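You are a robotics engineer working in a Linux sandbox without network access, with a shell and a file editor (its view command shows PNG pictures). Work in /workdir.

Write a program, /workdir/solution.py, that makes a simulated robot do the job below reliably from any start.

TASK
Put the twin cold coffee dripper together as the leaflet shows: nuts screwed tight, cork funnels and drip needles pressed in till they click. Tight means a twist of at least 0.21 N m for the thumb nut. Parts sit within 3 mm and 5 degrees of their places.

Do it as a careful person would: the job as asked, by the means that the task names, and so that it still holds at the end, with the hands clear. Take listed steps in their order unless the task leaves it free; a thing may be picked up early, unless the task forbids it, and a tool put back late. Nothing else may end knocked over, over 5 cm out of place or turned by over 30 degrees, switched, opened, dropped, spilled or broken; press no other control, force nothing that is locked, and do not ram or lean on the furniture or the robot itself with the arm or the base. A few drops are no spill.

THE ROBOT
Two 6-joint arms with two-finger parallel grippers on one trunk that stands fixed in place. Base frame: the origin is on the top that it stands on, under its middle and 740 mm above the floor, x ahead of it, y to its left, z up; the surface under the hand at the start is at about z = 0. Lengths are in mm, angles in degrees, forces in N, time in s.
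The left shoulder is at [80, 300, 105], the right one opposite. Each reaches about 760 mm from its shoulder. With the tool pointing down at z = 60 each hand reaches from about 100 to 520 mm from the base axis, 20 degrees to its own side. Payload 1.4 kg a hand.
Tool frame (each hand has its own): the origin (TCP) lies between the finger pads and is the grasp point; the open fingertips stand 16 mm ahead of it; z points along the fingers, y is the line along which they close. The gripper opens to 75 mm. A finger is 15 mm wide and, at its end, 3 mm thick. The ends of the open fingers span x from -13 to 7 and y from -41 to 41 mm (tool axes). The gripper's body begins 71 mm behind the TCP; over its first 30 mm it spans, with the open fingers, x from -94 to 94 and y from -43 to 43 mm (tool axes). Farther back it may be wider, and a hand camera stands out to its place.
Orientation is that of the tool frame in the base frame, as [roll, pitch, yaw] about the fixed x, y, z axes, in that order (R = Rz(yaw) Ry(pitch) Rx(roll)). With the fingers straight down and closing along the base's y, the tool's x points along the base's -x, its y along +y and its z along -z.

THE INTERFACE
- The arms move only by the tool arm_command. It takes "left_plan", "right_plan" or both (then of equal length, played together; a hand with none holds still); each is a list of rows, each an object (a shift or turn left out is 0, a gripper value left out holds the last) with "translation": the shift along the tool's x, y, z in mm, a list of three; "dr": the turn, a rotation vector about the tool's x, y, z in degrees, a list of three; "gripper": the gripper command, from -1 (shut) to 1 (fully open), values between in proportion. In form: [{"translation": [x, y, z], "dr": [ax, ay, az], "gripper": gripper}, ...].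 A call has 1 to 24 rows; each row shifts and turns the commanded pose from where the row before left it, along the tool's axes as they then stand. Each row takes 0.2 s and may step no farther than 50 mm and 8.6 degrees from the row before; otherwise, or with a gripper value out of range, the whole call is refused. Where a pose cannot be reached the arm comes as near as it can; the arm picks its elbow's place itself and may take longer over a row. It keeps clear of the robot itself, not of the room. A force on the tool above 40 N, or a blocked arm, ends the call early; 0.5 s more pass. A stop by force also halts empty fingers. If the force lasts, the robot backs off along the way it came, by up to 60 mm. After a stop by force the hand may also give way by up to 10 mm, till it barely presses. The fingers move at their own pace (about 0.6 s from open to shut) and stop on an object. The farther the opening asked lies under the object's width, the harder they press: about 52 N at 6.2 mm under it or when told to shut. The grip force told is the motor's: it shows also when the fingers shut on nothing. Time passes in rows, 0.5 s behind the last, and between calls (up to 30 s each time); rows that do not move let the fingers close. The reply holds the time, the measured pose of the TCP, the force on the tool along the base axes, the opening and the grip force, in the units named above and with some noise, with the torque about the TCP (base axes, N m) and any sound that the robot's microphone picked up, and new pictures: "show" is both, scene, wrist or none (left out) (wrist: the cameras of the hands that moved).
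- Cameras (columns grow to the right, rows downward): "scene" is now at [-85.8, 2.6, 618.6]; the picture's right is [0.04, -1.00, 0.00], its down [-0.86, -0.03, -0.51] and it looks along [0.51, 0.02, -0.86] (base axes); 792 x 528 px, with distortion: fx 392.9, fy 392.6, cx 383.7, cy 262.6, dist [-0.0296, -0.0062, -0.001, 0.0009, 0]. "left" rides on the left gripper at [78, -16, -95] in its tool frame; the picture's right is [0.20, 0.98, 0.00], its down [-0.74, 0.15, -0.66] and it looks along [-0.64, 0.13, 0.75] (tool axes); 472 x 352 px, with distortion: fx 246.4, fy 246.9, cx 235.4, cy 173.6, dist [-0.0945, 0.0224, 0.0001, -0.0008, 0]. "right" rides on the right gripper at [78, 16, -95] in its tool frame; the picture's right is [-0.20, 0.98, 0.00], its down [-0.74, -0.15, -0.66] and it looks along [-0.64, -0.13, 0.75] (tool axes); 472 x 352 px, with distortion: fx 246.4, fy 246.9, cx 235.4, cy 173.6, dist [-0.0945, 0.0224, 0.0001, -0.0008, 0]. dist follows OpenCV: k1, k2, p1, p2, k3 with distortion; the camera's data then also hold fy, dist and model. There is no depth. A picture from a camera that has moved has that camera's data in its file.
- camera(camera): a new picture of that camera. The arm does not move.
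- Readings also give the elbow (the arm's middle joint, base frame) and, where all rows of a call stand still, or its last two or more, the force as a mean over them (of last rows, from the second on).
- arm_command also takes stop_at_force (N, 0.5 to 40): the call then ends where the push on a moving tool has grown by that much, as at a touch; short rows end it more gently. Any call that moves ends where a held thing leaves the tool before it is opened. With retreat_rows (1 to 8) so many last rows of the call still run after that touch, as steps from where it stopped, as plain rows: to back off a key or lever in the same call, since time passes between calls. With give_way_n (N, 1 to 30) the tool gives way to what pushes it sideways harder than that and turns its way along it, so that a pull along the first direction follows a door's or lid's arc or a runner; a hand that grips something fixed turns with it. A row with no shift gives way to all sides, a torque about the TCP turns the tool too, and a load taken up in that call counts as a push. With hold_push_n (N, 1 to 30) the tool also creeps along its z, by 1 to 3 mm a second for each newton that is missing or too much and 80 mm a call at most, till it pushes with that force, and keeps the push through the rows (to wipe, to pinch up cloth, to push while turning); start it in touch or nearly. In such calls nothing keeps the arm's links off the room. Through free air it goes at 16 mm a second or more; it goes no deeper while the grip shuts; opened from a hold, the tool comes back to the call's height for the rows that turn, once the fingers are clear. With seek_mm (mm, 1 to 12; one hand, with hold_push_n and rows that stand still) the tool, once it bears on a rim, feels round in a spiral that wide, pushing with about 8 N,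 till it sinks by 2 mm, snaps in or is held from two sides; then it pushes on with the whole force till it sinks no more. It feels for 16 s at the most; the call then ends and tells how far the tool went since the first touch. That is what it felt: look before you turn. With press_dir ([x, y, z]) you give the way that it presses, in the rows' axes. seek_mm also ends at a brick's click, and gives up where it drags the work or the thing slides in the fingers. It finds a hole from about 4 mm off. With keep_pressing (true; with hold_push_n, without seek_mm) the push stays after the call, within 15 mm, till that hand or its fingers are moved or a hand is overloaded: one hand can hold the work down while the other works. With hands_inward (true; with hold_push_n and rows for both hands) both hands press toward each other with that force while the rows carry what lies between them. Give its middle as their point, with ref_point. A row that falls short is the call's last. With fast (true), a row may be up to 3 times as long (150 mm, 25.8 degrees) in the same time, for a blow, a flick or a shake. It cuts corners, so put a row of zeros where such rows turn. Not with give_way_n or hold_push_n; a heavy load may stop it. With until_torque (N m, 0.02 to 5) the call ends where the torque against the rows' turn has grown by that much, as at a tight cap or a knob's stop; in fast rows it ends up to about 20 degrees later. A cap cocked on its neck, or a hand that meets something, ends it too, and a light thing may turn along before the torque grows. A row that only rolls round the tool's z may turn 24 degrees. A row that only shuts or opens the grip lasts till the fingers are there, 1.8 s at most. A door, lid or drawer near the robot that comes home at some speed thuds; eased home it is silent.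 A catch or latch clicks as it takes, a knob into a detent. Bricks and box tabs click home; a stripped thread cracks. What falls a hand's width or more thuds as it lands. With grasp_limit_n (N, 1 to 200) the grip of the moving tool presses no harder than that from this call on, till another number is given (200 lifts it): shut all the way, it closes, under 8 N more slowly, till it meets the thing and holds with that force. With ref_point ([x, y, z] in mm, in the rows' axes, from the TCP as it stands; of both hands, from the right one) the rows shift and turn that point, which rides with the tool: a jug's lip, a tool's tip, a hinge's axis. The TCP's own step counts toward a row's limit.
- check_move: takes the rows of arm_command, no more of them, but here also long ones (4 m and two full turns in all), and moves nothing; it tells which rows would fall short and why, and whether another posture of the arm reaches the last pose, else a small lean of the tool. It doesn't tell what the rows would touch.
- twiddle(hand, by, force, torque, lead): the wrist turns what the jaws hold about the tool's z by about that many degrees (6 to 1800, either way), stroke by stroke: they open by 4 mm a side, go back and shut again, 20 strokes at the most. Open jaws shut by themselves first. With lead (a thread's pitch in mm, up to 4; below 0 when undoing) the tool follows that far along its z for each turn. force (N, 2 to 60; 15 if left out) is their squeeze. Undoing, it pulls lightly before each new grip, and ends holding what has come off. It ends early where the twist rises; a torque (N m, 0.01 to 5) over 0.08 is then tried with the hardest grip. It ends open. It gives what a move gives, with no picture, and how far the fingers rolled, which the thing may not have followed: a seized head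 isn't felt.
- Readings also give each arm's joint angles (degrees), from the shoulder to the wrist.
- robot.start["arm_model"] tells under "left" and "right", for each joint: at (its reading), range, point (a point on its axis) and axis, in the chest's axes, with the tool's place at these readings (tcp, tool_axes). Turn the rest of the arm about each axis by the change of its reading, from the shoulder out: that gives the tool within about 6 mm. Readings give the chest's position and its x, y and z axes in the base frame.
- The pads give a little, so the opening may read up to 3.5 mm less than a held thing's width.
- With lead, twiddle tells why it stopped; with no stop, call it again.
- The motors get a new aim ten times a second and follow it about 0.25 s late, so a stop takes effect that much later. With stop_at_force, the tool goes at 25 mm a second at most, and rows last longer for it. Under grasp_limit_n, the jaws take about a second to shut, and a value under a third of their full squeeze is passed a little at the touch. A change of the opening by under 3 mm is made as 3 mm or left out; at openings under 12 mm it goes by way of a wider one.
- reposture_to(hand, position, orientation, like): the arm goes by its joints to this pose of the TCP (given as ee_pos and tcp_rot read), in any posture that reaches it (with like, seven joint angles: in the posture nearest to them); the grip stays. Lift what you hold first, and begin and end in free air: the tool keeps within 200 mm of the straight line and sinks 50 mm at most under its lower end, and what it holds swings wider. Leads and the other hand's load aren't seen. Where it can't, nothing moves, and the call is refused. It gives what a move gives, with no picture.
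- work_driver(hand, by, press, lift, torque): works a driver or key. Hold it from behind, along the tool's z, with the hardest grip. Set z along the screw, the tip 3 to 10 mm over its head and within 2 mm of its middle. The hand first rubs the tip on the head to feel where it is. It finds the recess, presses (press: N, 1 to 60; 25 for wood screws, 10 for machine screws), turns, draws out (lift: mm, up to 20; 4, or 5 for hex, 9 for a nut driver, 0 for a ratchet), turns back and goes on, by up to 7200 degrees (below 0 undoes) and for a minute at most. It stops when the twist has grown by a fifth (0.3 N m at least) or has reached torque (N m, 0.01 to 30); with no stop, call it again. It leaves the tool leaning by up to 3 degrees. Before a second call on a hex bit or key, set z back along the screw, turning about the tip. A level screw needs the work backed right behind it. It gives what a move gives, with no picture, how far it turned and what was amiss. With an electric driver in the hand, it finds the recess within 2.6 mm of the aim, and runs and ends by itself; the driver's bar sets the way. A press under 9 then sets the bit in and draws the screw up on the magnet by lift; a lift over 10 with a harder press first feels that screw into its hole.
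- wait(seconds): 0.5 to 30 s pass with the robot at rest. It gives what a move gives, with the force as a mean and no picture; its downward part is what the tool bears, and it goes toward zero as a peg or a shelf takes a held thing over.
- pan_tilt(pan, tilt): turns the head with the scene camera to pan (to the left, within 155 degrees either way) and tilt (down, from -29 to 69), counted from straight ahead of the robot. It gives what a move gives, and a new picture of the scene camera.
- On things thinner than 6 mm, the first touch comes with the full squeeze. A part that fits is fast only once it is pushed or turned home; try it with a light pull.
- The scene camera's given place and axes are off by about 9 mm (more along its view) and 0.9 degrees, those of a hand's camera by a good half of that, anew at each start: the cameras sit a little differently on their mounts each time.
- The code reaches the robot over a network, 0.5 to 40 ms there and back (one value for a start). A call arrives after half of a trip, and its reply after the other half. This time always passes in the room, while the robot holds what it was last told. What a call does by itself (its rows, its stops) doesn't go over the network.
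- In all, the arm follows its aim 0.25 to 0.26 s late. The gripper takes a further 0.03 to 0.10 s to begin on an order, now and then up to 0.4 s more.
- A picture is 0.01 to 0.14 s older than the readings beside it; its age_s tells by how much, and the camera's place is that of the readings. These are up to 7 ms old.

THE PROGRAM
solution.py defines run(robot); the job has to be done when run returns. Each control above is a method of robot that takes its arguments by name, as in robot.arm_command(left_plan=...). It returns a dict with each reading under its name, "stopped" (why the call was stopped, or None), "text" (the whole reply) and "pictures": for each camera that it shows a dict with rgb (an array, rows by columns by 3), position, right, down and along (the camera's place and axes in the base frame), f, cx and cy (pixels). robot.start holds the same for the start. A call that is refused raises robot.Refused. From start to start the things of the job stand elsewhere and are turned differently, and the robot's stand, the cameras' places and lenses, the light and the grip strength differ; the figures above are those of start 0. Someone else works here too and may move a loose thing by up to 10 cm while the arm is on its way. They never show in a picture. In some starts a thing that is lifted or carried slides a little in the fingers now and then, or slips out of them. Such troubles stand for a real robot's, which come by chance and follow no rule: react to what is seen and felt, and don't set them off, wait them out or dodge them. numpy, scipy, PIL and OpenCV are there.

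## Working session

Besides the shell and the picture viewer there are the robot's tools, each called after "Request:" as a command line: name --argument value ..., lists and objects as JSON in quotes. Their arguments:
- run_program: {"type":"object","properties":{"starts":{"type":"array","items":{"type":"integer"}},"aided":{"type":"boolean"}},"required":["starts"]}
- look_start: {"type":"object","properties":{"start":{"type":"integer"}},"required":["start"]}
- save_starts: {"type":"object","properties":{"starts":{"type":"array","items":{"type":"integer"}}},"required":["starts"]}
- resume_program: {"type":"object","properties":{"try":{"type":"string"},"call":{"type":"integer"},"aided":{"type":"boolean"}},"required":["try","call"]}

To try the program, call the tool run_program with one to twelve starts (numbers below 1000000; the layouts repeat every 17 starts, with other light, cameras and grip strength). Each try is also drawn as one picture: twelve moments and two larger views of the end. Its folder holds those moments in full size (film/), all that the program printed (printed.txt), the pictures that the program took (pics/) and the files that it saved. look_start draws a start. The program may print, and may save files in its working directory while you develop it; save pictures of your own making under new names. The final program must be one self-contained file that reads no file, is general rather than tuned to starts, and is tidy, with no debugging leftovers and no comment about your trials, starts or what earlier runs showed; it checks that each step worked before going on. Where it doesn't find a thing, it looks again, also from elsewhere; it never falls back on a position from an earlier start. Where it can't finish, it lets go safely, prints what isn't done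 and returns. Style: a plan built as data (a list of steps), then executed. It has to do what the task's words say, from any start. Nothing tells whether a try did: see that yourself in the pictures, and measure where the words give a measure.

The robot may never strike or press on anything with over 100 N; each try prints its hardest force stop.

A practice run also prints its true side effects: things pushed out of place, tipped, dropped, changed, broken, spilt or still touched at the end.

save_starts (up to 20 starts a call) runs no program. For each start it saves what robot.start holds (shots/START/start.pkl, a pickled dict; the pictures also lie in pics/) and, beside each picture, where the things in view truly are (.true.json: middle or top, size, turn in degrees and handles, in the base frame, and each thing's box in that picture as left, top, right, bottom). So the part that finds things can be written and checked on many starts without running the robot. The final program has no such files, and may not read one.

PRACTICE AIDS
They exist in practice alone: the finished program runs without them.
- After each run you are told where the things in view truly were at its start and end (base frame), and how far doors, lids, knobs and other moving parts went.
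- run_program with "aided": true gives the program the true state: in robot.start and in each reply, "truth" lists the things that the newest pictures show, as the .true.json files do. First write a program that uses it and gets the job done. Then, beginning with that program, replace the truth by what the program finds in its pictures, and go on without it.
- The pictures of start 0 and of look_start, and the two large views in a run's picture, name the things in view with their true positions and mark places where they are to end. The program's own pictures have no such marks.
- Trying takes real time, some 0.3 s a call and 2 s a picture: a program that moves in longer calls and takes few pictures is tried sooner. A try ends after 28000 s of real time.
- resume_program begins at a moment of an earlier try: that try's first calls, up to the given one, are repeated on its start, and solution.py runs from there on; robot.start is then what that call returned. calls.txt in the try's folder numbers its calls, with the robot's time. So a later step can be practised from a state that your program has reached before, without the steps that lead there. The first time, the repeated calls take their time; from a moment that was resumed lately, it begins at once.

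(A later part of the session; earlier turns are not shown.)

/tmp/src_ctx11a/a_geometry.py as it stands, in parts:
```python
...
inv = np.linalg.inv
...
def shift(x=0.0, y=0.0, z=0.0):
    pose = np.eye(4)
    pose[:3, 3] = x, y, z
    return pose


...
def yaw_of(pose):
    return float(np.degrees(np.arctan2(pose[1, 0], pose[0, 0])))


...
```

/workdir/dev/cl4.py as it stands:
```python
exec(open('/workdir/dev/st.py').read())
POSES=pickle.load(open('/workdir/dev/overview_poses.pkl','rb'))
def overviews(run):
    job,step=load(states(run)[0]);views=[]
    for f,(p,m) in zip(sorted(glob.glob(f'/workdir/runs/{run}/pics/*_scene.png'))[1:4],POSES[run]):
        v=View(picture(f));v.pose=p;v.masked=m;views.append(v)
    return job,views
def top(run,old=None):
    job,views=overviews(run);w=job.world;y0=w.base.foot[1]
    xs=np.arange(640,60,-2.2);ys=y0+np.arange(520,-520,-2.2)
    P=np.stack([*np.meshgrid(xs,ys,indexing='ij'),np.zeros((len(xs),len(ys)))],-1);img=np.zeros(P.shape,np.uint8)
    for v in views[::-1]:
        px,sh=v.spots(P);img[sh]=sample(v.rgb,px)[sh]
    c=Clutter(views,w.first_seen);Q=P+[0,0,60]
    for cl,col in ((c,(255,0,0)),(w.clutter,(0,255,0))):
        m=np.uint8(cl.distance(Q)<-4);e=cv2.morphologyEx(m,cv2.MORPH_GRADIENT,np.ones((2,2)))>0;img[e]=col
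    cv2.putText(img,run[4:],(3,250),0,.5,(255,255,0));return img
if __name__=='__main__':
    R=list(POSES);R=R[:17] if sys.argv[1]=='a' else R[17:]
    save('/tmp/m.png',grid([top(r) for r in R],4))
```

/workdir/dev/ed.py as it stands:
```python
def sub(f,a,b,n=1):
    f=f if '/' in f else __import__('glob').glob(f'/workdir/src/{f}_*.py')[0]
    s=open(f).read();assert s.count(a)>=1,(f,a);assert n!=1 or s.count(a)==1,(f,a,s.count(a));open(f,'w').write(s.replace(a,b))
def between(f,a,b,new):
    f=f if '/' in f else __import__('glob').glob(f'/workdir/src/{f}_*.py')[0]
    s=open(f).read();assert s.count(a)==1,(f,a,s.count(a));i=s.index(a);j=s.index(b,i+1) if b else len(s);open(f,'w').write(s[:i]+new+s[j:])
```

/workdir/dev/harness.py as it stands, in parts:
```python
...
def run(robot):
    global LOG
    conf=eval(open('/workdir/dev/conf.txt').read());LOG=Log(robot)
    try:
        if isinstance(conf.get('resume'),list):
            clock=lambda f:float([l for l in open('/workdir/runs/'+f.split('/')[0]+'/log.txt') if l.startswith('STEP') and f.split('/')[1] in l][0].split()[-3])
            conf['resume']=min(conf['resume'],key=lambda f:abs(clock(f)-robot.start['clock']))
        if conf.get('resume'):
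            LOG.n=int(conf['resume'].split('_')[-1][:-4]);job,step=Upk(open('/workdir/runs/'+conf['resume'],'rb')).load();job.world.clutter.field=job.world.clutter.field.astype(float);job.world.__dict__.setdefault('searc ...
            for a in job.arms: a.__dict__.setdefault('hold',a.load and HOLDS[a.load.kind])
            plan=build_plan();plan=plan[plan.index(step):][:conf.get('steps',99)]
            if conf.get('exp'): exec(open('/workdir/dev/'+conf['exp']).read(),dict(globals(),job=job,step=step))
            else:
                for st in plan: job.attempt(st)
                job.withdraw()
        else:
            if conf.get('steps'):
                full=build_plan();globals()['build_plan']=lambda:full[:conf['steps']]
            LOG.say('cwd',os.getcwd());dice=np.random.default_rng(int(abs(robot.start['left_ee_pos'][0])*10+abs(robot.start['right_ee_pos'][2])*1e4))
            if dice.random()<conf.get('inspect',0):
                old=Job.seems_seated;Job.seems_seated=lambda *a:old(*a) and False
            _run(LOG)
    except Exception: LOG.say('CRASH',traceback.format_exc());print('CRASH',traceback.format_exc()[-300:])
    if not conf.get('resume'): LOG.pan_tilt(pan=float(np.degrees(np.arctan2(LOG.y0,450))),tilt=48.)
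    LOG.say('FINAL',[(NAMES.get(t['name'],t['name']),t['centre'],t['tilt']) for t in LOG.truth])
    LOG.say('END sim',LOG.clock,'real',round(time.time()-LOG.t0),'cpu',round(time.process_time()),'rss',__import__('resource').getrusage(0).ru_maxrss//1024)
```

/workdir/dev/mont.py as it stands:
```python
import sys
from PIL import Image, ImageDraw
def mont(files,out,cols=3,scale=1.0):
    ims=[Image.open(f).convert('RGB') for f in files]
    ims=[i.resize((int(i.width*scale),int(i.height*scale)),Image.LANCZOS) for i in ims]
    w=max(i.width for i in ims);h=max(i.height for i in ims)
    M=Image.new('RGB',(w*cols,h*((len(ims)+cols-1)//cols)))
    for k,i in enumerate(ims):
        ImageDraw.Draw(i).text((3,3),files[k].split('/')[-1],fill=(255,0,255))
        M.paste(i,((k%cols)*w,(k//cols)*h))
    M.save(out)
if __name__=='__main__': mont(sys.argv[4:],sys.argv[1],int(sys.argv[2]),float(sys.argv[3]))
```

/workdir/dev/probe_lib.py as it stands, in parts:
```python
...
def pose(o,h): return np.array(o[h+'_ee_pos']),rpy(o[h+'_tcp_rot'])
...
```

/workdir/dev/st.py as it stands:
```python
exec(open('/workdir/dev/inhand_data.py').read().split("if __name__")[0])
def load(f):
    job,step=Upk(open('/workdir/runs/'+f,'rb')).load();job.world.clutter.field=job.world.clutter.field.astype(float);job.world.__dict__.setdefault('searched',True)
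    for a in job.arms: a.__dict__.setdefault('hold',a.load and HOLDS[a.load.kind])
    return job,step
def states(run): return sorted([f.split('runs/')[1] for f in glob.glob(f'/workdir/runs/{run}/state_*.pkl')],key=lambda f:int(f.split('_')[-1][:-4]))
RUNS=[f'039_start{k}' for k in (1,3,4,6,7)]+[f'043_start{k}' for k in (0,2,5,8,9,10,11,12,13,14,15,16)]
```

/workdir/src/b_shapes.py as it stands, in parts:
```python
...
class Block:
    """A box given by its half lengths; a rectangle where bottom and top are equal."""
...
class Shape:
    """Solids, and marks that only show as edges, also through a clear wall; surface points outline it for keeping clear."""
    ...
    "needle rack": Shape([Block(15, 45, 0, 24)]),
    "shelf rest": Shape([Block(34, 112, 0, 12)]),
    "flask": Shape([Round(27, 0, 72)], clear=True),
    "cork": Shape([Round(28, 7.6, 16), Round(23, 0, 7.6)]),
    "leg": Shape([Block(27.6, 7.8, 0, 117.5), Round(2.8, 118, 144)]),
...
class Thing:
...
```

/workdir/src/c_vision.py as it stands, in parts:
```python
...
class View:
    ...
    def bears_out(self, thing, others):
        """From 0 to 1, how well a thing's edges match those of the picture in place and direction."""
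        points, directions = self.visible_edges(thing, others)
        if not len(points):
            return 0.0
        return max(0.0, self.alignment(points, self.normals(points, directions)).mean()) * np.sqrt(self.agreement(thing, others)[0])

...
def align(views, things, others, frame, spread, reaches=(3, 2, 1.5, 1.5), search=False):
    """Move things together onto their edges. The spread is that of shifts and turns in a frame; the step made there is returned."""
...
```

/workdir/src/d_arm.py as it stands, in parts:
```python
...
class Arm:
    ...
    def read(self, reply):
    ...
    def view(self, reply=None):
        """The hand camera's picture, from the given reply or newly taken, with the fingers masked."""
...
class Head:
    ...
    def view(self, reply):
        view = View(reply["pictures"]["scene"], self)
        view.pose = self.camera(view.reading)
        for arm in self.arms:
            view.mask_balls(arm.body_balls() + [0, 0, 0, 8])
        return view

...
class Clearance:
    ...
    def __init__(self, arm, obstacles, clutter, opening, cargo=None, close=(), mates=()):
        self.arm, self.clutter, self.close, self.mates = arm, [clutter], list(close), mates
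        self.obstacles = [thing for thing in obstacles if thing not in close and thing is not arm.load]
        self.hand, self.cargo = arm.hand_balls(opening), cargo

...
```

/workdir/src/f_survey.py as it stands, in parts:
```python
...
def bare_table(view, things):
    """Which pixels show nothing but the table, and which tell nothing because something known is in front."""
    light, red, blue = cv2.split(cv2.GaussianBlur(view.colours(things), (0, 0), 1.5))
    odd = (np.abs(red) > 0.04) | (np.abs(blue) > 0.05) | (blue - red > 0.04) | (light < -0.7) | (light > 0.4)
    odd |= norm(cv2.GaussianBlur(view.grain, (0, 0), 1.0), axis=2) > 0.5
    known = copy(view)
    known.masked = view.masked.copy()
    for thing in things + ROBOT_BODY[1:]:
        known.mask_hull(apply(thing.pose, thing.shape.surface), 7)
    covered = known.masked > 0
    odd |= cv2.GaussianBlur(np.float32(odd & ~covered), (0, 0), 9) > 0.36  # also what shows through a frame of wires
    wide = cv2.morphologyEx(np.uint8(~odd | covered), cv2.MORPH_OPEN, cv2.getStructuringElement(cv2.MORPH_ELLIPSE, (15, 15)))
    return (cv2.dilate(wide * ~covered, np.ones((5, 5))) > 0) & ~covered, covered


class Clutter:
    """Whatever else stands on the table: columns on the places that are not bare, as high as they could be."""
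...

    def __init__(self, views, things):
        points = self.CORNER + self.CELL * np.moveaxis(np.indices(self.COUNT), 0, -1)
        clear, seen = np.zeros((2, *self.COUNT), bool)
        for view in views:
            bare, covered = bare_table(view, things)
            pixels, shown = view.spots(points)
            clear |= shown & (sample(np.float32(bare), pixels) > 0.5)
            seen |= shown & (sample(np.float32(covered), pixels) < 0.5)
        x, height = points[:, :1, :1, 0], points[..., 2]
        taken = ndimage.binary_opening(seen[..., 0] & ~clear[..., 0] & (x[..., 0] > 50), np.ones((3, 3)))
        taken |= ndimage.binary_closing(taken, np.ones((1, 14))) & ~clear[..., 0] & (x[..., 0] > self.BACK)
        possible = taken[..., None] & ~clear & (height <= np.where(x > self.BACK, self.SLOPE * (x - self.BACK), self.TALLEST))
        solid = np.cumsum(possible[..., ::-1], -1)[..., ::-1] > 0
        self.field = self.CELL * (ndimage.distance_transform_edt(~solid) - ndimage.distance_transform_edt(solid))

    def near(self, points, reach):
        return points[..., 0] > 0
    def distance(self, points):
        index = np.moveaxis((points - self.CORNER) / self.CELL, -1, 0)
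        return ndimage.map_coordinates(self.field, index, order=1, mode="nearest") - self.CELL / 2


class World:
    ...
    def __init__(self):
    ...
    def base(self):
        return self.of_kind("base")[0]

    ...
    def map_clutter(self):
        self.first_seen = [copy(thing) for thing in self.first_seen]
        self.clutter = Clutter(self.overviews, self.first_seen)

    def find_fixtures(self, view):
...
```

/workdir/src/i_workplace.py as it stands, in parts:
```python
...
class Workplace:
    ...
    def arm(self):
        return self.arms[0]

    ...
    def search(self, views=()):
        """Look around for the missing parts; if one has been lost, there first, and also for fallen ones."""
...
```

View /tmp/m.png

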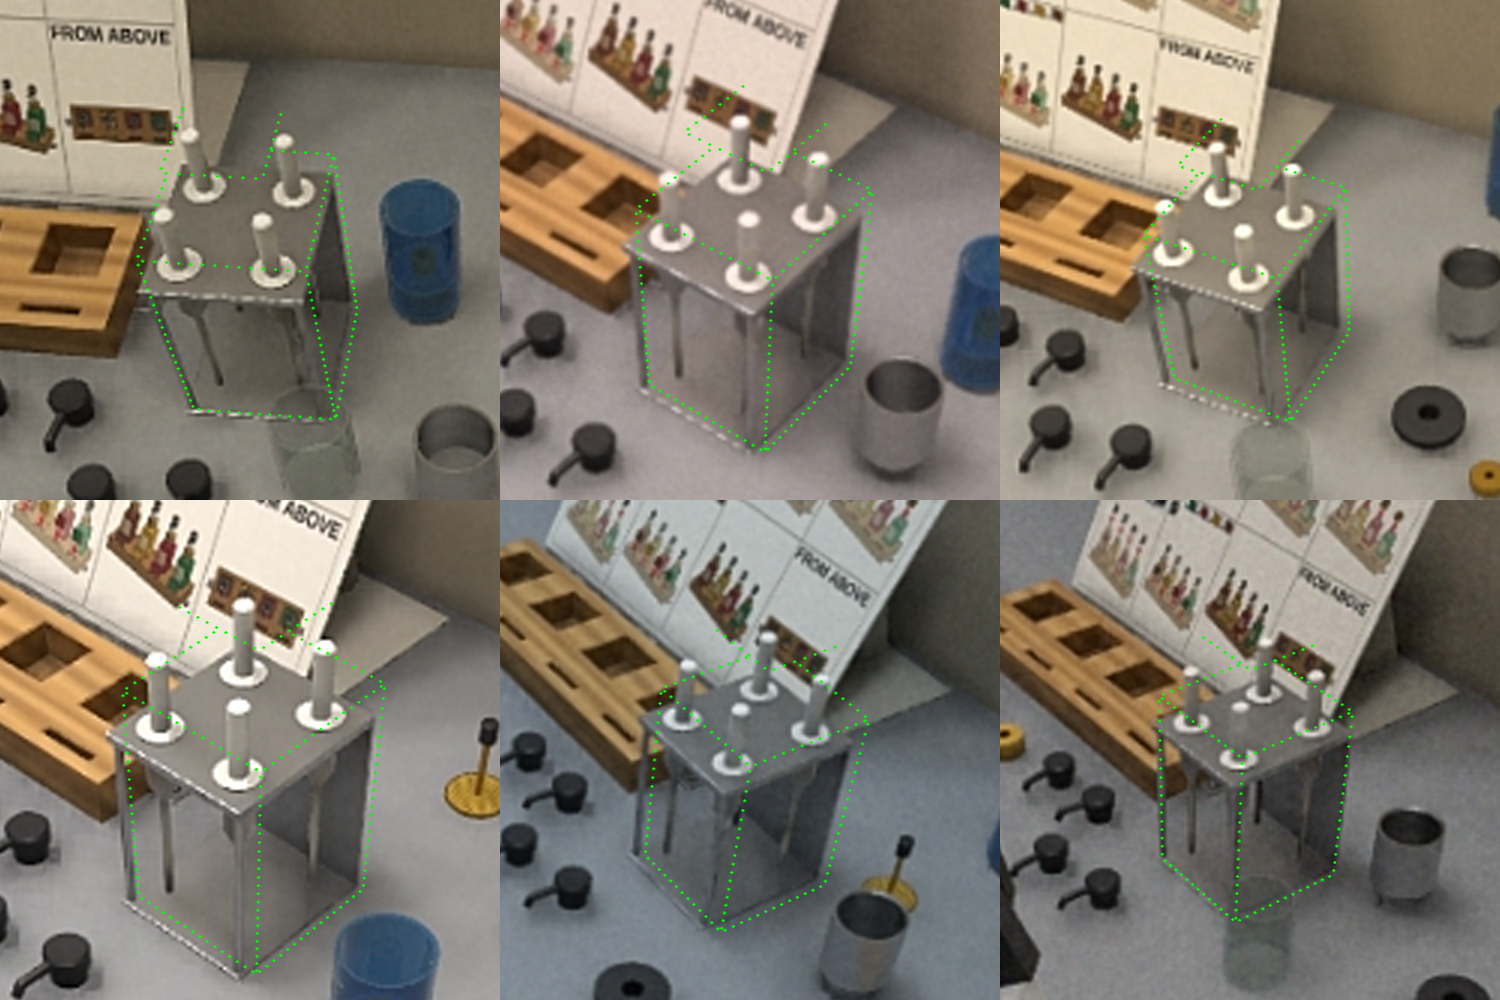

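```bash
cd /workdir; export OMP_NUM_THREADS=1 OPENBLAS_NUM_THREADS=1; python3 - <<'E'
exec(open('/workdir/dev/ed.py').read())
sub('f','''    odd |= cv2.GaussianBlur(np.float32(odd & ~covered), (0, 0), 9) > 0.36  # also what shows through a frame of wires
''','')
E
cat > dev/cl6.py <<'E'
exec(open('/workdir/dev/cl4.py').read().split("if __name__=='__main__':\n    R=")[0])
h=float(sys.argv[1]);hw=float(sys.argv[2])
S=Shape([Block(hw,hw,0,h)]);ims=[]
for run in POSES:
    job,views=overviews(run);w=job.world;t=Thing('stand',w.base.pose@shift(20,420,0),S);t0=time.time()
    align(views,[t],w.things,t.pose,[20,20,0,0,0,2],search=True)
    print(run,(inv(w.base.pose)@t.pose)[:2,3],round(yaw_of(t.pose),1),[round(v.bears_out(t,w.things),2) for v in views],round(time.time()-t0,1))
E
python3 dev/cl6.py 135 53; cat src/e*
```

```text
043_start0 [ 19.4  429.46] -3.0 [np.float64(0.36), np.float64(0.49), np.float64(0.39)] 0.3
039_start1 [ 19.01 428.37] -3.2 [np.float64(0.38), np.float64(0.36), np.float64(0.41)] 0.3
043_start2 [ 17.48 425.85] -1.1 [np.float64(0.48), 0.0, np.float64(0.48)] 0.2
039_start3 [ 21.78 426.95] -1.6 [np.float64(0.5), np.float64(0.61), np.float64(0.48)] 0.3
039_start4 [ 19.28 433.39] -1.7 [np.float64(0.42), np.float64(0.6), np.float64(0.39)] 0.3
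043_start5 [ 16.3 422.3] -1.6 [np.float64(0.44), 0.0, np.float64(0.43)] 0.2
039_start6 [ 28.24 434.2 ] -1.3 [np.float64(0.34), np.float64(0.56), np.float64(0.33)] 0.3
039_start7 [ 16.63 428.27] -2.9 [np.float64(0.43), np.float64(0.47), np.float64(0.45)] 0.2
043_start8 [ 17.42 426.18] -3.0 [np.float64(0.5), 0.0, np.float64(0.48)] 0.2
043_start9 [ 17.92 425.08] -1.8 [np.float64(0.46), 0.0, np.float64(0.5)] 0.3
043_start10 [ 20.64 428.22] -2.5 [np.float64(0.41), 0.0, np.float64(0.4)] 0.3
043_start11 [ 20.2  428.56] -3.1 [np.float64(0.4), np.float64(0.51), np.float64(0.35)] 0.2
043_start12 [ 19.93 431.66] -2.0 [np.float64(0.47), np.float64(0.51), np.float64(0.41)] 0.3
043_start13 [ 19.05 426.  ] -1.4 [np.float64(0.43), np.float64(0.39), np.float64(0.45)] 0.2
043_start14 [ 24.5  423.89] -2.4 [np.float64(0.45), 0.0, np.float64(0.48)] 0.2
043_start15 [ 16.68 427.8 ] -1.9 [np.float64(0.48), np.float64(0.4), np.float64(0.44)] 0.2
043_start16 [ 24.82 427.25] -2.4 [np.float64(0.46), 0.0, np.float64(0.5)] 0.2
047_start17 [ 21.55 430.48] -3.3 [np.float64(0.35), np.float64(0.58), np.float64(0.36)] 0.2
047_start18 [ 19.41 428.52] -4.6 [np.float64(0.4), np.float64(0.34), np.float64(0.44)] 0.2
047_start19 [ 20.72 427.51] -3.9 [np.float64(0.45), 0.0, np.float64(0.48)] 0.2
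047_start20 [ 16.85 422.22] -1.3 [np.float64(0.45), np.float64(0.44), np.float64(0.46)] 0.3
047_start21 [ 20.41 432.75] -2.4 [np.float64(0.34), np.float64(0.34), np.float64(0.31)] 0.2
047_start22 [ 18.81 431.14] -1.7 [np.float64(0.45), np.float64(0.35), np.float64(0.4)] 0.3
047_start23 [ 21.87 433.4 ] -1.8 [np.float64(0.35), 0.0, np.float64(0.34)] 0.2
047_start24 [ 20.12 424.53] -2.8 [np.float64(0.48), 0.0, np.float64(0.54)] 0.2
047_start25 [ 23.08 429.81] -4.1 [np.float64(0.41), np.float64(0.39), np.float64(0.34)] 0.2
047_start26 [ 20.88 423.92] -1.5 [np.float64(0.5), 0.0, np.float64(0.45)] 0.2


# ---------------------------------------------------------------------------
# Finding things in a picture by their colour and their edges
# ---------------------------------------------------------------------------
def ring(radius, *heights):
    return np.array([(radius * np.cos(a), radius * np.sin(a), z) for z in heights for a in np.arange(0, 2 * np.pi, 0.9)])


def strips(x, y, z):
    return np.array([(a, b, z) for a in (-x, x) for b in np.linspace(-y, y, 4)], float)


@dataclass(frozen=True)
class Look:
    """Points on a thing, and the colour that they show in the terms of View.colours()."""
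    probes: np.ndarray
    colour: tuple
    spread: tuple
    brass: bool = False


BRASS_GLINT = (0.45, 0.08, 0.45), (0.25, 0.12, 0.25)
LOOKS = {
    "base": Look(strips(42, 132, 24), (-0.41, -0.01, -0.01), (0.15, 0.03, 0.03)),
    "shelf": Look(strips(24, 122, 10), (-0.38, 0.24, 0.17), (0.25, 0.07, 0.08)),
    "leg rack": Look(strips(28, 25, 18), (-0.20, 0.27, 0.44), (0.30, 0.06, 0.12)),
    "needle rack": Look(strips(9, 38, 24), (-0.17, 0.27, 0.43), (0.30, 0.06, 0.12)),
    "leg": Look(ring(4, 35, 95), (-1.05, 0.32, 0.30), (0.45, 0.09, 0.10)),
    "needle": Look(ring(2, 78), (-0.90, 1.17, 0.14), (0.50, 0.35, 0.20)),
    "tank": Look(ring(18, 25, 75), (-0.75, -0.33, -0.29), (0.35, 0.12, 0.12)),
    "cork": Look(ring(19, 15), (0.07, 0.235, 0.435), (0.25, 0.05, 0.07)),
    "filter": Look(ring(16, 3), (-0.30, 0.23, 0.82), (0.35, 0.07, 0.25), brass=True),
    "nut": Look(ring(8, 15), (-0.20, 0.22, 0.87), (0.55, 0.08, 0.22), brass=True),
    "lid": Look(ring(19, 15), (-0.88, 0.02, 0.0), (0.35, 0.05, 0.05)),
    "cup": Look(ring(17, 30, 55), (-0.30, 0.008, 0.01), (0.70, 0.025, 0.035)),
    "flask": Look(ring(16, 12, 50), (-0.17, -0.038, 0.03), (0.25, 0.02, 0.025)),
}


def likeness(colours, kind):
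    look = LOOKS[kind]
    shades = [(look.colour, look.spread)] + [BRASS_GLINT] * look.brass
    return np.exp(-0.5 * np.min([(((colours - np.float32(mean)) / np.float32(spread)) ** 2).sum(-1) for mean, spread in shades], 0))


def candidates(view, tint, kind, stance, places, tiles):
    """The best place in each tile of the picture for a thing in one stance, as (score, pose)."""
    probes = apply(stance, LOOKS[kind].probes)
    keep = np.flatnonzero(sum(sample(tint, view.project(places + probe)) for probe in probes[::3]) > 0.25 * len(probes[::3]))
    colour = sample(tint, view.project(places[keep, None] + probes)).mean(1)
    keep, colour = keep[colour > 0.3], colour[colour > 0.3]
    found = []
    for tile in np.unique(tiles[keep]):
        here = tiles[keep] == tile
        spots = places[keep[here]]
        middle = spots.mean(0)
        thing = Thing(kind, shift(*middle) @ stance)
        spacing = max(thing.shape.extent / 14, 4 * norm(middle - view.eye) / view.focal[0])
        points, directions = thing.edges(view.eye, spacing)
        scores = view.alignment(points + (spots - middle)[:, None], view.normals(points, directions)).mean(1) * np.sqrt(colour[here])
        found.append((scores.max(), shift(*spots[scores.argmax()]) @ stance))
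    return found


def credit_for(view, tint, thing, others):
    """From 0 to 1, how well a picture bears a thing out; None if too little of it shows."""
    probes = apply(thing.pose, LOOKS[thing.kind].probes)
    shown = view.unhidden(probes, others)
    if shown.mean() < 0.4 or len(view.visible_edges(thing, others)[0]) < 12:
        return None
    colour = sample(tint, view.project(probes[shown])).mean()
    return view.bears_out(thing, others) * max(colour, 0.12) ** 0.25  # in the hand's shadow the colour tells little


def opaque(things, but=None):
    return [thing for thing in things if thing is not but and not thing.shape.clear]


def refit(view, tint, thing, others, spread=4.0):
    """Move a thing onto its edges, keeping its level, and tell its credit."""
    others, level = opaque(others, thing), thing.foot[2]
    if credit_for(view, tint, thing, others) is None:
        return None
    align([view], [thing], others, shift(*thing.middle), [spread, spread, min(spread * thing.shape.extent / 60, 5), 0, 0, 3 * thing.directed],
          (4, 3, 2, 1.5), search=spread > 4)
    credit, sight = credit_for(view, tint, thing, others), thing.middle - view.eye
    thing.pose = shift(*(level - thing.foot[2]) * np.r_[sight[:2] / min(sight[2], -0.5 * norm(sight)), 1]) @ thing.pose
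    return credit


def find(view, colours, kind, stances, wanted, others, most=6):
    """Things of a kind that the picture shows with their middles where wanted() holds, best first, as (credit, thing)."""
    view, tint = view.suited_to(kind), likeness(colours, kind)
    pixels = view.pixel_grid(2)
    pixels = pixels[sample(cv2.dilate(tint, np.ones((15, 15))), pixels) > 0.2]
    found, levels = [], {}
    for stance in stances if len(pixels) else ():
        middle = apply(stance, LOOKS[kind].probes.mean(0)).round()
        if middle[2] not in levels:
            middles = view.on_level(pixels, middle[2])
            keep = on_table(middles)
            keep[keep] = wanted(middles[keep]) & view.shows(middles[keep])
            levels[middle[2]] = middles[keep], (pixels[keep] // 48) @ [1, 100]
        middles, tiles = levels[middle[2]]
        found += candidates(view, tint, kind, stance, middles - middle, tiles)
    things = []
    for score, pose in sorted(found, key=lambda item: -item[0]):
        if len(things) < most and all(norm(pose[:3, 3] - thing.foot) > 15 for thing in things):
            things.append(Thing(kind, pose))
    return sorted([(refit(view, tint, thing, others) or 0.0, thing) for thing in things], key=lambda item: -item[0])


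def pinpoint(views, thing, others):
    """The pose of a thing in terms of the arm that took some pictures of it, whose idea of the table's level may be off."""
    seen = thing.close_up()
    align([view.suited_to(thing.kind) for view in views], [seen], [other for other in others if other is not thing],
          shift(*thing.middle), [3, 3, 1.2, 0, 0, 2 * thing.directed], (4, 3, 2, 1.5), search=thing.shape.clear)
    DEV("pinpoint", seen.foot - thing.foot)
    return seen.pose


# ---------------------------------------------------------------------------
# Things that have fallen, or have slid between the fingers
# ---------------------------------------------------------------------------
FALLEN_TILTS = {"flask": (90,), "leg": (90,), "nut": (90,), "cup": (74, 90), "filter": (107,), "tank": (90,), "needle": (91.5,)}


def resting(kind, tilt, yaw, level=0.0):
    """The pose of a thing that rests on a level, with its middle over the origin."""
    thing = Thing(kind, turn(Z, yaw) @ turn(X, tilt))
    return shift(*-thing.middle[:2], level - apply(thing.pose, thing.shape.surface)[:, 2].min() * (tilt > 0)) @ thing.pose


def all_stances(kind, level):
    """The ways in which a thing may have come to rest."""
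    shape = SHAPES[kind]
    step = 5 if shape.extent > 100 else 10
    return ([resting(kind, 0, yaw, level) for yaw in range(0, 1 if shape.round else 180, step)]
            + [resting(kind, tilt, yaw, level) for tilt in FALLEN_TILTS.get(kind, ()) for yaw in range(0, 360, step)])


def closed_end(view, thing):
    """Above zero where a glass vessel is more tinted at its foot, as it is by its bottom, than at its mouth."""
    discs = [apply(thing.pose, np.vstack([ring(radius, z) for radius in (5, 10, 15, 19)])) for z in (1, thing.shape.height - 1)]
    if not all(view.shows(disc).mean() > 0.5 for disc in discs):
        return 0.0
    colours, tint = view.colours([])[..., 1:], np.array(LOOKS[thing.kind].colour[1:])
    foot, mouth = (np.median(sample(colours, view.project(disc[view.shows(disc)])) @ tint) / (tint @ tint) for disc in discs)
    return foot - mouth


def fit_freely(views, thing, others):
    """A copy of a thing in the pose that fits some pictures best: tilted as it is thought to be, unless it clearly is not."""
    views, frame, trials = [view.suited_to(thing.kind) for view in views], shift(*thing.middle), []
    for yaw in (0,) if thing.upright else (0, 180):  # a lying thing may be the other way round
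        for spread, trust in ([4, 4, 1.5, 0, 0, 4 * thing.directed], 1.08), ([4, 4, 4, 4, 4, 4], 1), ([7, 7, 8, 12, 12, 6], 1):
            trial = thing.close_up(frame @ turn(Z, yaw) @ inv(frame) @ thing.pose)
            align(views, [trial], others, frame, np.minimum(spread, 700 / thing.shape.extent), (4, 3, 2, 1.5), search=True)
            support = sum(view.support(trial, others) for view in views)
            tint = sum(closed_end(view, trial) for view in views if thing.shape.clear and not thing.upright)
            trials.append((trust * (support + 60) + 40 * tint, trial))
            DEV("free", yaw, trial.middle, tilt_of(trial.pose), support, tint)
    return Thing(thing.kind, max(trials, key=lambda trial: trial[0])[1].pose)


def overall_credit(views, thing, others):
    credits = [credit_for(view.suited_to(thing.kind), likeness(view.colours(others), thing.kind), thing, opaque(others)) for view in views]
    return np.mean([credit for credit in credits if credit is not None] or [0.0])


def find_slide(view, thing, pads, others):
    """A copy of a held thing where it would be had it slid down or swung between the pads, and what speaks for that."""
    view, axis, across = view.suited_to(thing.kind), thing.pose[:3, 2], pads[:3, 1]
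    frame = shift(*pads[:3, 3])
    frame[:3, :3] = Rotation.from_matrix(np.c_[np.cross(across, axis), across, axis]).as_matrix()
    reach = min(34, thing.shape.height + 6 - (pads[:3, 3] - thing.foot) @ axis)
    steps = np.array([(aside, 0, -down, 0, swing, 0) for aside in (-2, 0, 2) for down in np.arange(-4, max(reach, 4)) for swing in range(-14, 15, 2)])
    rates = view.rate(*thing.edges(view.eye, np.clip(thing.shape.extent / 50, 1.2, 3)), frame, steps, 1.0)

    def slight(step):
        return (np.abs(step[..., 2]) < 2.8) & (np.abs(step[..., 4]) < 3.5)

    def fitted(choice):
        start = steps[np.where(choice, rates, -np.inf).argmax()]
        choice &= norm((steps - start) / [5, 1, 3, 1, 5, 1], axis=1) > 1
        trial = Thing(thing.kind, frame @ nudge(start) @ inv(frame) @ thing.pose)
        step = start + align([view], [trial], others, frame, [0.6, 0.5, 0.6, 0.5, 1, 0.5], (2, 1.5))
        return view.support(trial, others), step, trial

    steady, others_left = fitted(slight(steps)), ~slight(steps)
    support, step, slid = max((fitted(others_left) for _ in range(3)), key=lambda fit: fit[0])
    DEV("inhand", steady[1], steady[0], step, support)
    return slid, 0.0 if slight(step) else support - steady[0]
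```

```bash
cd /workdir; export OMP_NUM_THREADS=1 OPENBLAS_NUM_THREADS=1; python3 - <<'E'
exec(open('/workdir/dev/ed.py').read())
sub('b','''    "shelf rest": Shape([Block(34, 112, 0, 12)]),
''','''    "shelf rest": Shape([Block(34, 112, 0, 12)]),
    "pump stand": Shape([Block(56, 56, 0, 138), Block(37, 37, 138, 184)]),
''')
sub('f','''    def __init__(self, views, things):
        points = self.CORNER''','''    def __init__(self, views, things, furniture):
        self.furniture = furniture  # things of a known shape that count as clutter
        points = self.CORNER''')
sub('f','''        solid = np.cumsum(possible[..., ::-1], -1)[..., ::-1] > 0
''','''        solid = np.cumsum(possible[..., ::-1], -1)[..., ::-1] > 0
        for thing in furniture:
            solid |= thing.distance(points) < 0
''')
sub('f','''        self.clutter = Clutter(self.overviews, self.first_seen)
''','''        self.clutter = Clutter(self.overviews, self.first_seen, self.find_stand())

    def find_stand(self):
        """The wire stand of the kit to the left, which is too airy to show as clutter; in a list that is empty if it is not there."""
        frame = Thing("frame", self.base.pose @ shift(y=420), Shape([Block(53, 53, 0, 135)]))
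        align(self.overviews, [frame], self.first_seen, frame.pose, [25, 25, 0, 0, 0, 2], search=True)
        DEV("stand", inv(self.base.pose)[:2] @ frame.pose[:, 3], [view.bears_out(frame, self.first_seen) for view in self.overviews])
        return [Thing("pump stand", frame.pose)] * any(view.bears_out(frame, self.first_seen) > 0.25 for view in self.overviews)
''')
sub('d','''if thing not in close and thing is not arm.load]''','''if thing not in close and thing is not arm.load] + clutter.furniture''')
E
cat dev/sim_plan.py; cat > /tmp/t1.py <<'E'
exec(open('/workdir/dev/cl4.py').read().split("if __name__=='__main__':\n    R=")[0])
def DEV(*a):
    if a[0]=='stand': print(a[1],np.array(a[2]))
for run in POSES:
    job,views=overviews(run);w=job.world;w.overviews=views;w.find_stand()
E
python3 /tmp/t1.py
```

```text
exec(open('/workdir/dev/st.py').read())
# plan all carries for each layout without moving
for run in RUNS:
    job,_=load(states(run)[0]);w=job.world;out=[];t0=time.time()
    ns=len(list(job.free_spots('cup',HOLDS['cup'])))
    for step in build_plan():
        if step.action!='fit': continue
        for hop in range(4):
            src,seat=job.sources(step.kind),job.seat_berth(step)
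            try: c=job.next_carry(src,seat)
            except Trouble as e: out.append(f'{step.kind}:FAIL');c=None;th=src[0].close[0];break
            th=c.source.close[0]
            if c.arm is not job.arm: job.arms.reverse()
            if c.target is seat: break
            out.append(f'{step.kind}:STAGE({c.merit:.0f})');th.pose=c.target.pose
        if c and (c.merit<30 or step.kind=='leg'): out.append(f'{step.kind}:{c.merit:.0f}/{180-tilt_of(c.grasp):.0f}')
        if step.kind=='shelf': w.things.append(Thing('shelf rest',th.pose@shift(z=-12)))
        th.pose=job.seat_pose(step);w.fitted[step.key]=th
    print(run,'spots',ns,round(time.time()-t0,1),' '.join(out),flush=True)
[ 19.48 429.47] [0.36 0.48 0.4 ]
[ 18.85 428.21] [0.38 0.34 0.41]
[ 17.13 425.74] [0.47 0.   0.49]
[ 21.8  426.98] [0.5  0.61 0.47]
[ 18.74 433.11] [0.43 0.56 0.38]
[ 16.27 422.24] [0.43 0.   0.44]
[ 27.69 433.51] [0.32 0.49 0.36]
[ 16.63 428.28] [0.43 0.47 0.45]
[ 17.36 426.08] [0.52 0.   0.47]
[ 17.38 424.43] [0.43 0.   0.49]
[ 20.62 428.21] [0.41 0.   0.4 ]
[ 19.72 428.36] [0.38 0.5  0.36]
[ 19.72 431.55] [0.46 0.52 0.41]
[ 19.02 426.05] [0.44 0.37 0.44]
[ 24.49 423.85] [0.46 0.   0.49]
[ 16.74 427.86] [0.48 0.42 0.44]
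[ 24.66 427.15] [0.47 0.   0.51]
[ 21.59 430.46] [0.35 0.58 0.36]
[ 19.46 428.79] [0.42 0.3  0.44]
[ 20.65 427.45] [0.44 0.   0.48]
[ 16.82 422.2 ] [0.45 0.44 0.47]
[ 20.26 432.61] [0.33 0.35 0.31]
[ 18.84 431.3 ] [0.45 0.36 0.41]
[ 21.92 433.44] [0.35 0.   0.35]
[ 20.09 424.51] [0.47 0.   0.55]
[ 22.88 429.67] [0.41 0.4  0.34]
[ 20.77 423.83] [0.51 0.   0.45]
```

```bash
cd /workdir; export OMP_NUM_THREADS=1 OPENBLAS_NUM_THREADS=1; sed -i "s/job.world.__dict__.setdefault('searched',True)/job.world.__dict__.setdefault('searched',True);job.world.clutter.__dict__.setdefault('furniture',[])/" dev/st.py; sed -i "s/job.world.__dict__.setdefault('searched',job.world.lost_at is None)/job.world.clutter.__dict__.setdefault('furniture',[]);job.world.hints=[]/" dev/harness.py
sed -e "s#^exec.*#exec(open('/workdir/dev/cl4.py').read().split('def top')[0])#" -e "s/job,_=load(states(run)\[0\]);w=job.world;/job,views=overviews(run);w=job.world;w.overviews=views;w.map_clutter();/" dev/sim_plan.py > dev/sim_plan2.py; time python3 dev/sim_plan2.py
```

```text
039_start1 spots 10 3.6 cork:STAGE(40) leg:52/18 leg:46/30
039_start3 spots 16 2.9 leg:56/18 leg:56/18 cup:21/42 cup:21/42
039_start4 spots 13 2.8 leg:54/18 leg:49/26 filter:23/42
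039_start6 spots 13 2.4 leg:56/18 leg:53/22 tank:21/56
039_start7 spots 11 4.4 leg:56/18 leg:54/14 nut:STAGE(39) lid:STAGE(35)
043_start0 spots 10 4.2 leg:48/26 leg:44/36 nut:STAGE(45) tank:19/56 lid:28/39
043_start2 spots 14 3.4 leg:55/18 leg:48/26
043_start5 spots 16 2.8 leg:55/18 leg:53/22
043_start8 spots 16 3.2 leg:52/18 leg:48/26
043_start9 spots 15 3.5 leg:56/18 leg:53/18 cup:20/42
043_start10 spots 11 4.8 leg:52/18 leg:48/22 nut:STAGE(39)
043_start11 spots 10 5.8 leg:46/30 leg:41/36 nut:STAGE(43)
043_start12 spots 14 3.1 leg:55/18 leg:48/26
043_start13 spots 15 2.6 leg:56/18 leg:54/18
043_start14 spots 13 3.1 cork:STAGE(21) leg:54/18 leg:53/22
043_start15 spots 14 3.1 leg:56/18 leg:55/18
043_start16 spots 13 4.2 leg:56/18 leg:55/18 nut:STAGE(31) lid:STAGE(44)
real	1m18.137s
user	1m17.590s
sys	0m0.864s
```

```bash
cd /workdir; grep -n "" runs/047_start21/log.txt | sed -n '/state_177/,/state_237/p' | grep -v "^[0-9]*:  #" | cut -c1-200 | head -70
```

```text
536:STEP fit the shelf state_177.pkl sim 360.6 real 499
537:take shelf [249.13 -77.32  12.  ] right 52.76 30.0 89.9 to [374.27 -77.41 126.  ] 0.0
538:route 2 [ 34.99 -15.75 120.97  55.63 -24.51 -48.67]
540:review shelf [249.13 -77.32  12.  ] [-1.56  4.32  0.  ] 0.87
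541:   pic v068_approach.jpg
543:review shelf [247.57 -73.    12.  ] [-0.16  0.92  0.  ] 0.77
544:pinpoint [-0.37 -3.37  2.12]
545:   pic v069_look.jpg
546:   truth shelf [245.0, -80.0, 17.0] [12.0, 22.0] tilt 0 yaw -90.0 | believed-true [2.04 4.56] 2.1 tilt 0.0
548:settle [0.55 1.43 5.06] [0.9, 0.8, 1.9]
550:settle [ 0.57  0.92 -1.23] [-1.5, -0.8, 0.3]
552:gripped 57.2 [-0.19  0.39 -1.99 -0.11  0.1  -0.08]
554:inhand [-0.15 -0.03 -0.06  0.08 -0.    0.01] 218.35 [ 1.59  0.39 -2.28 -0.39 -0.35  0.01] 168.35
555:   truth shelf [242.0, -120.0, 97.0] [88.0, 105.0] tilt 2 yaw -90.0 | believed-true [3.7  3.72] 6.3 tilt 1.7
556:   pic v070_inhand.jpg
557:bring 26.78 89.93
558:route 2 [ 26.38  14.    72.55  78.04 -27.02 -57.84]
560:inhand [-0.12 -0.02 -0.06  0.15 -0.01  0.02] 215.52 [-0.35  0.47 -2.6   0.05  1.66  0.36] 112.75
561:   truth shelf [367.0, -95.0, 188.0] [182.0, 194.0] tilt 0 yaw -90.0 | believed-true [4.2  2.65] 1.6 tilt 0.3
562:   pic v071_inhand.jpg
564:inhand [ 0.09 -0.07 -0.14  0.09  0.05 -0.02] 203.44 [ 1.56  0.12 -2.23 -0.18 -0.32 -0.2 ] 161.85
565:   truth shelf [371.0, -83.0, 166.0] [160.0, 171.0] tilt 0 yaw -90.0 | believed-true [2.49 3.93] 1.4 tilt 0.2
566:   pic v072_inhand.jpg
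567:locate [0. 0. 0. 0. 0. 0.] 0.0 {}
568:   pic v073_seat.jpg
569:goal [0. 0. 0.] [ 0. -0. -0.  0. -0.  0.]
571:poise [-0.52 -0.7  -2.25]
573:lower [ 0.2  -0.17 20.34 -0.15 -0.03  0.08] 20 22.5
575:shove 4 13.92
577:lower [-0.15  2.8  13.17  1.19 -1.42  0.14] -2.0 3.0
579:inhand [1.98 0.14 2.36 0.08 1.94 0.  ] 44.67 [-1.62 -0.1   0.26  0.15  7.8   0.05] 207.8
580:   truth shelf [369.0, -82.0, 166.0] [143.0, 188.0] tilt 8 yaw -90.0 | believed-true [3.6  4.35] 18.1 tilt 0.3
581:   pic v074_inhand.jpg
582:SLID [ 0.1  -2.05  0.39] 163.14
583:TROUBLE fit the shelf the shelf has slid in the fingers
586:bring 24.24 89.9
587:route 2 [ 28.18 -20.49 126.17  53.21 -33.06 -53.47]
589:inhand [ 0.01  0.04  0.1  -0.01 -0.05  0.04] 209.62 [ 1.76  0.42 -2.94 -0.15  1.89  0.25] 168.76
590:   truth shelf [244.0, -134.0, 105.0] [98.0, 112.0] tilt 1 yaw -91.0 | believed-true [2.5  3.24] 4.7 tilt 1.1
591:   pic v075_inhand.jpg
593:inhand [-0.02  0.07  0.08  0.07 -0.02  0.07] 224.39 [ 1.74  0.34 -3.   -0.12  1.95  0.2 ] 171.31
594:   truth shelf [244.0, -78.0, 41.0] [35.0, 47.0] tilt 1 yaw -90.0 | believed-true [2.6  3.93] 3.4 tilt 0.2
595:   pic v076_inhand.jpg
597:poise [-0.6  -1.81  2.15]
599:lower [ 0.39  0.49  2.43 -0.   -0.08 -0.1 ] -5 -1.5
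603:STEP fit the shelf state_199.pkl sim 401.7 real 569
604:take shelf [247.8  -71.59  12.  ] right 49.92 30.0 89.97 to [374.27 -77.41 126.  ] 0.0
605:route 2 [ 36.36 -15.37 120.74  54.91 -24.1  -47.32]
607:review shelf [247.8  -71.59  12.  ] [0.12 2.4  0.  ] 0.84
608:   pic v077_approach.jpg
610:review shelf [247.92 -69.19  12.  ] [0.04 1.81 0.  ] 0.78
611:pinpoint [-0.51 -3.75  2.21]
612:   pic v078_look.jpg
613:   truth shelf [245.0, -76.0, 17.0] [12.0, 22.0] tilt 0 yaw -90.0 | believed-true [2.46 4.88] 2.2 tilt 0.0
615:settle [-0.73  1.46  4.72] [-0.1, -0.3, 2.9]
617:settle [-0.61  0.37 -0.25] [-0.1, -0.7, 0.8]
619:gripped 57.5 [-0.34  0.89 -0.55 -0.11  0.09  0.09]
621:inhand [-0.93  0.01 -0.45  0.13  0.05 -0.28] 227.57 [ 1.97  0.05 -2.6   0.07 -0.35 -0.05] 177.15
622:   truth shelf [244.0, -115.0, 96.0] [87.0, 105.0] tilt 2 yaw -90.0 | believed-true [3.23 4.06] 6.9 tilt 1.6
623:   pic v079_inhand.jpg
624:bring 26.77 89.93
625:route 2 [ 26.26  14.03  72.24  78.4  -27.03 -57.97]
627:inhand [-0.76  0.02 -0.54  0.03  0.07 -0.29] 209.01 [ 2.01 -0.22 -2.65  0.16 -0.39 -0.05] 160.56
628:   truth shelf [371.0, -98.0, 190.0] [184.0, 196.0] tilt 0 yaw -90.0 | believed-true [3.55 3.2 ] 1.6 tilt 0.5
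629:   pic v080_inhand.jpg
631:inhand [-0.88 -0.01 -0.42  0.22  0.05 -0.29] 221.57 [ 2.05 -0.08 -2.7  -0.01 -0.35 -0.08] 170.83
632:   truth shelf [371.0, -84.0, 164.0] [159.0, 170.0] tilt 1 yaw -90.0 | believed-true [2.7  5.07] 1.5 tilt 0.4
633:   pic v081_inhand.jpg
634:locate [0. 0. 0. 0. 0. 0.] 0.0 {}
635:   pic v082_seat.jpg
```

```bash
cd /workdir; grep -n "" runs/047_start21/log.txt | sed -n '634,720p' | grep -v "^[0-9]*:  #" | grep -E "locate|lower|SLID|poise|goal|truth shelf|shove|VERIFY" | cut -c1-200; for r in runs/047_start* runs/043_start*; do echo -n "$r "; sed -n '/STEP fit the shelf/,/STEP fit the left nut/p' $r/log.txt | grep -E "^locate" | head -1 | cut -c1-100; echo; done | grep locate; cd runs/047_start21;  python3 ../../dev/mont.py /tmp/m.png 3 0.6 v071_inhand.jpg v073_seat.jpg v074_inhand.jpg
```

```text
634:locate [0. 0. 0. 0. 0. 0.] 0.0 {}
636:goal [0. 0. 0.] [ 0. -0.  0.  0.  0.  0.]
638:poise [-0.65 -0.36 -2.22]
640:shove 4 24.29
642:lower [ 0.61  1.53 21.89  0.86  0.02  0.02] 20 22.5
644:shove 4 13.64
646:lower [-0.05  3.15 13.14  1.91 -0.94 -0.17] -2.0 3.0
649:   truth shelf [369.0, -84.0, 166.0] [151.0, 181.0] tilt 4 yaw -90.0 | believed-true [2.5  4.93] 11.1 tilt 0.3
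651:SLID [-0.07 -0.37 -0.37] 54.84
659:   truth shelf [244.0, -111.0, 106.0] [99.0, 112.0] tilt 1 yaw -90.0 | believed-true [3.03 3.62] 3.5 tilt 0.6
663:   truth shelf [243.0, -79.0, 44.0] [38.0, 49.0] tilt 0 yaw -90.0 | believed-true [2.43 4.71] 2.4 tilt 0.1
666:poise [-0.95 -1.07  2.58]
668:lower [ 0.66  1.44  1.57  0.05 -0.27  0.01] -5 -1.5
682:   truth shelf [246.0, -76.0, 17.0] [12.0, 22.0] tilt 0 yaw -90.0 | believed-true [2.12 4.89] 2.2 tilt 0.0
691:   truth shelf [243.0, -114.0, 98.0] [90.0, 106.0] tilt 1 yaw -90.0 | believed-true [4.03 3.23] 6.1 tilt 1.3
697:   truth shelf [368.0, -97.0, 188.0] [182.0, 194.0] tilt 0 yaw -90.0 | believed-true [4.12 2.21] 2.3 tilt 0.5
701:   truth shelf [371.0, -83.0, 168.0] [162.0, 173.0] tilt 0 yaw -90.0 | believed-true [2.61 3.91] 1.5 tilt 0.1
703:locate [0. 0. 0. 0. 0. 0.] 0.0 {}
705:goal [0. 0. 0.] [ 0.  0.  0.  0. -0.  0.]
707:poise [-1.52 -1.93 -0.  ]
709:poise [0.75 0.11 1.78]
711:lower [ 0.28  0.1  17.95 -0.23  0.4   0.04] 20 22.5
713:lower [ 0.31  1.12  1.07  0.15 -0.12  0.13] -2.0 3.0
717:locate [-1.23 -5.93  5.26 -0.22 -0.51 -0.14] 0.82 {}
719:VERIFY fit the shelf [ 1.92  5.11 -4.82  0.    0.45 -0.  ] 0.85 0.85
runs/047_start17 locate [ 4.49  0.08 -0.3  -0.   -0.17 -0.08] 0.31 {}
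runs/047_start21 locate [0. 0. 0. 0. 0. 0.] 0.0 {}
runs/047_start25 locate [-2.23 -2.46 -1.09 -0.08  0.22  0.03] 0.71 {}
runs/047_start26 locate [-0.1  -1.79  0.15 -0.1  -0.01  0.02] 0.8 {}
runs/043_start10 locate [0. 0. 0. 0. 0. 0.] 0.0 {}
runs/043_start11 locate [-2.69 -0.18 -9.33 -0.07  0.74  0.04] 0.46 {}
runs/043_start13 locate [-0.33 -1.51 -1.36 -0.04 -0.03  0.13] 0.65 {}
runs/043_start15 locate [-1.31 -2.59 -1.5  -0.02  0.13 -0.02] 0.68 {}
runs/043_start16 locate [-0.37 -2.43 -1.5  -0.19  0.08 -0.05] 0.98 {}
runs/043_start2 locate [-4.36 -3.05 -1.16  0.05 -0.05  0.16] 0.71 {}
runs/043_start8 locate [-3.6  -2.73 -0.35  0.05 -0.02  0.09] 0.93 {}
runs/043_start9 locate [ 0.27 -2.08 -1.67 -0.23  0.24 -0.02] 0.94 {}
```

View /tmp/m.png

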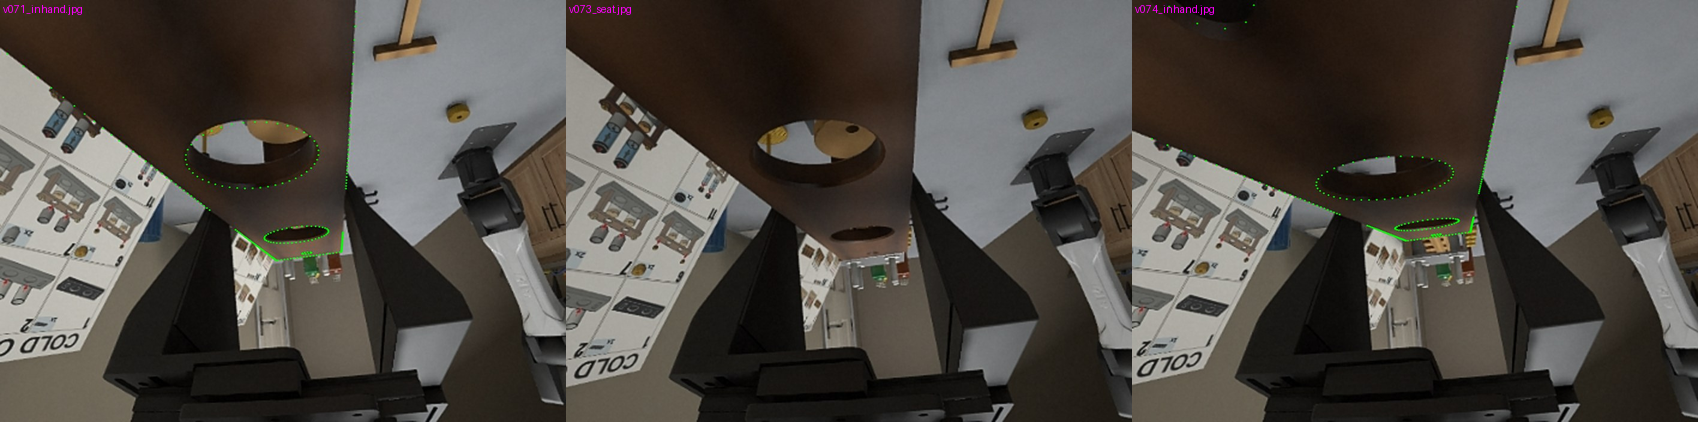

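```bash
cd /workdir; cat > /tmp/t2.py <<'E'
import re,glob,numpy as np
np.set_printoptions(precision=1,suppress=True,sign=' ')
Y0=[-30,70,70,270,-80,270,-230,170,70,270,20,-30,70,270,270,170,270]
def nums(s): return np.array([float(x) for x in re.findall(r'-?\d+\.?\d*(?:e-?\d+)?',s)])
for f in sorted(glob.glob('runs/0[34][379]_*/log.txt')):
    L=open(f).read().splitlines();y0=Y0[int(re.search(r'start(\d+)',f)[1])%17]
    i=next((k for k,l in enumerate(L) if l.startswith('take shelf')),None)
    if i is None: continue
    src=nums(L[i])[:2];base=nums(L[i].split(' to ')[1])[:2];lean=L[i].split(']')[1].split()[:4]
    tr=[];loc=None;low=[]
    for l in L[i:]:
        if 'truth shelf' in l and loc is None: tr.append(nums(l.split('believed-true')[1])[:2]);t0=nums(l)[:2] if len(tr)==1 else t0
        if l.startswith('locate') and loc is None: loc=nums(l)
        if l.startswith('lower'): low.append(nums(l)[:3])
        if l.startswith(('VERIFY','STEP')): break
    if loc is None: continue
    print(f[5:17],lean,'needed',tr[-1]-(base-[370,y0]),'from source',tr[0]-(src-t0),'locate',loc[:2],loc[6],'final',low[-1],len(low))
E
python3 /tmp/t2.py
```

```text
Traceback (most recent call last):
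  File "/tmp/t2.py", line 9, in <module>
    src=nums(L[i])[:2];base=nums(L[i].split(' to ')[1])[:2];lean=L[i].split(']')[1].split()[:4]
                                 ~~~~~~~~~~~~~~~~~~^^^
IndexError: list index out of range
```

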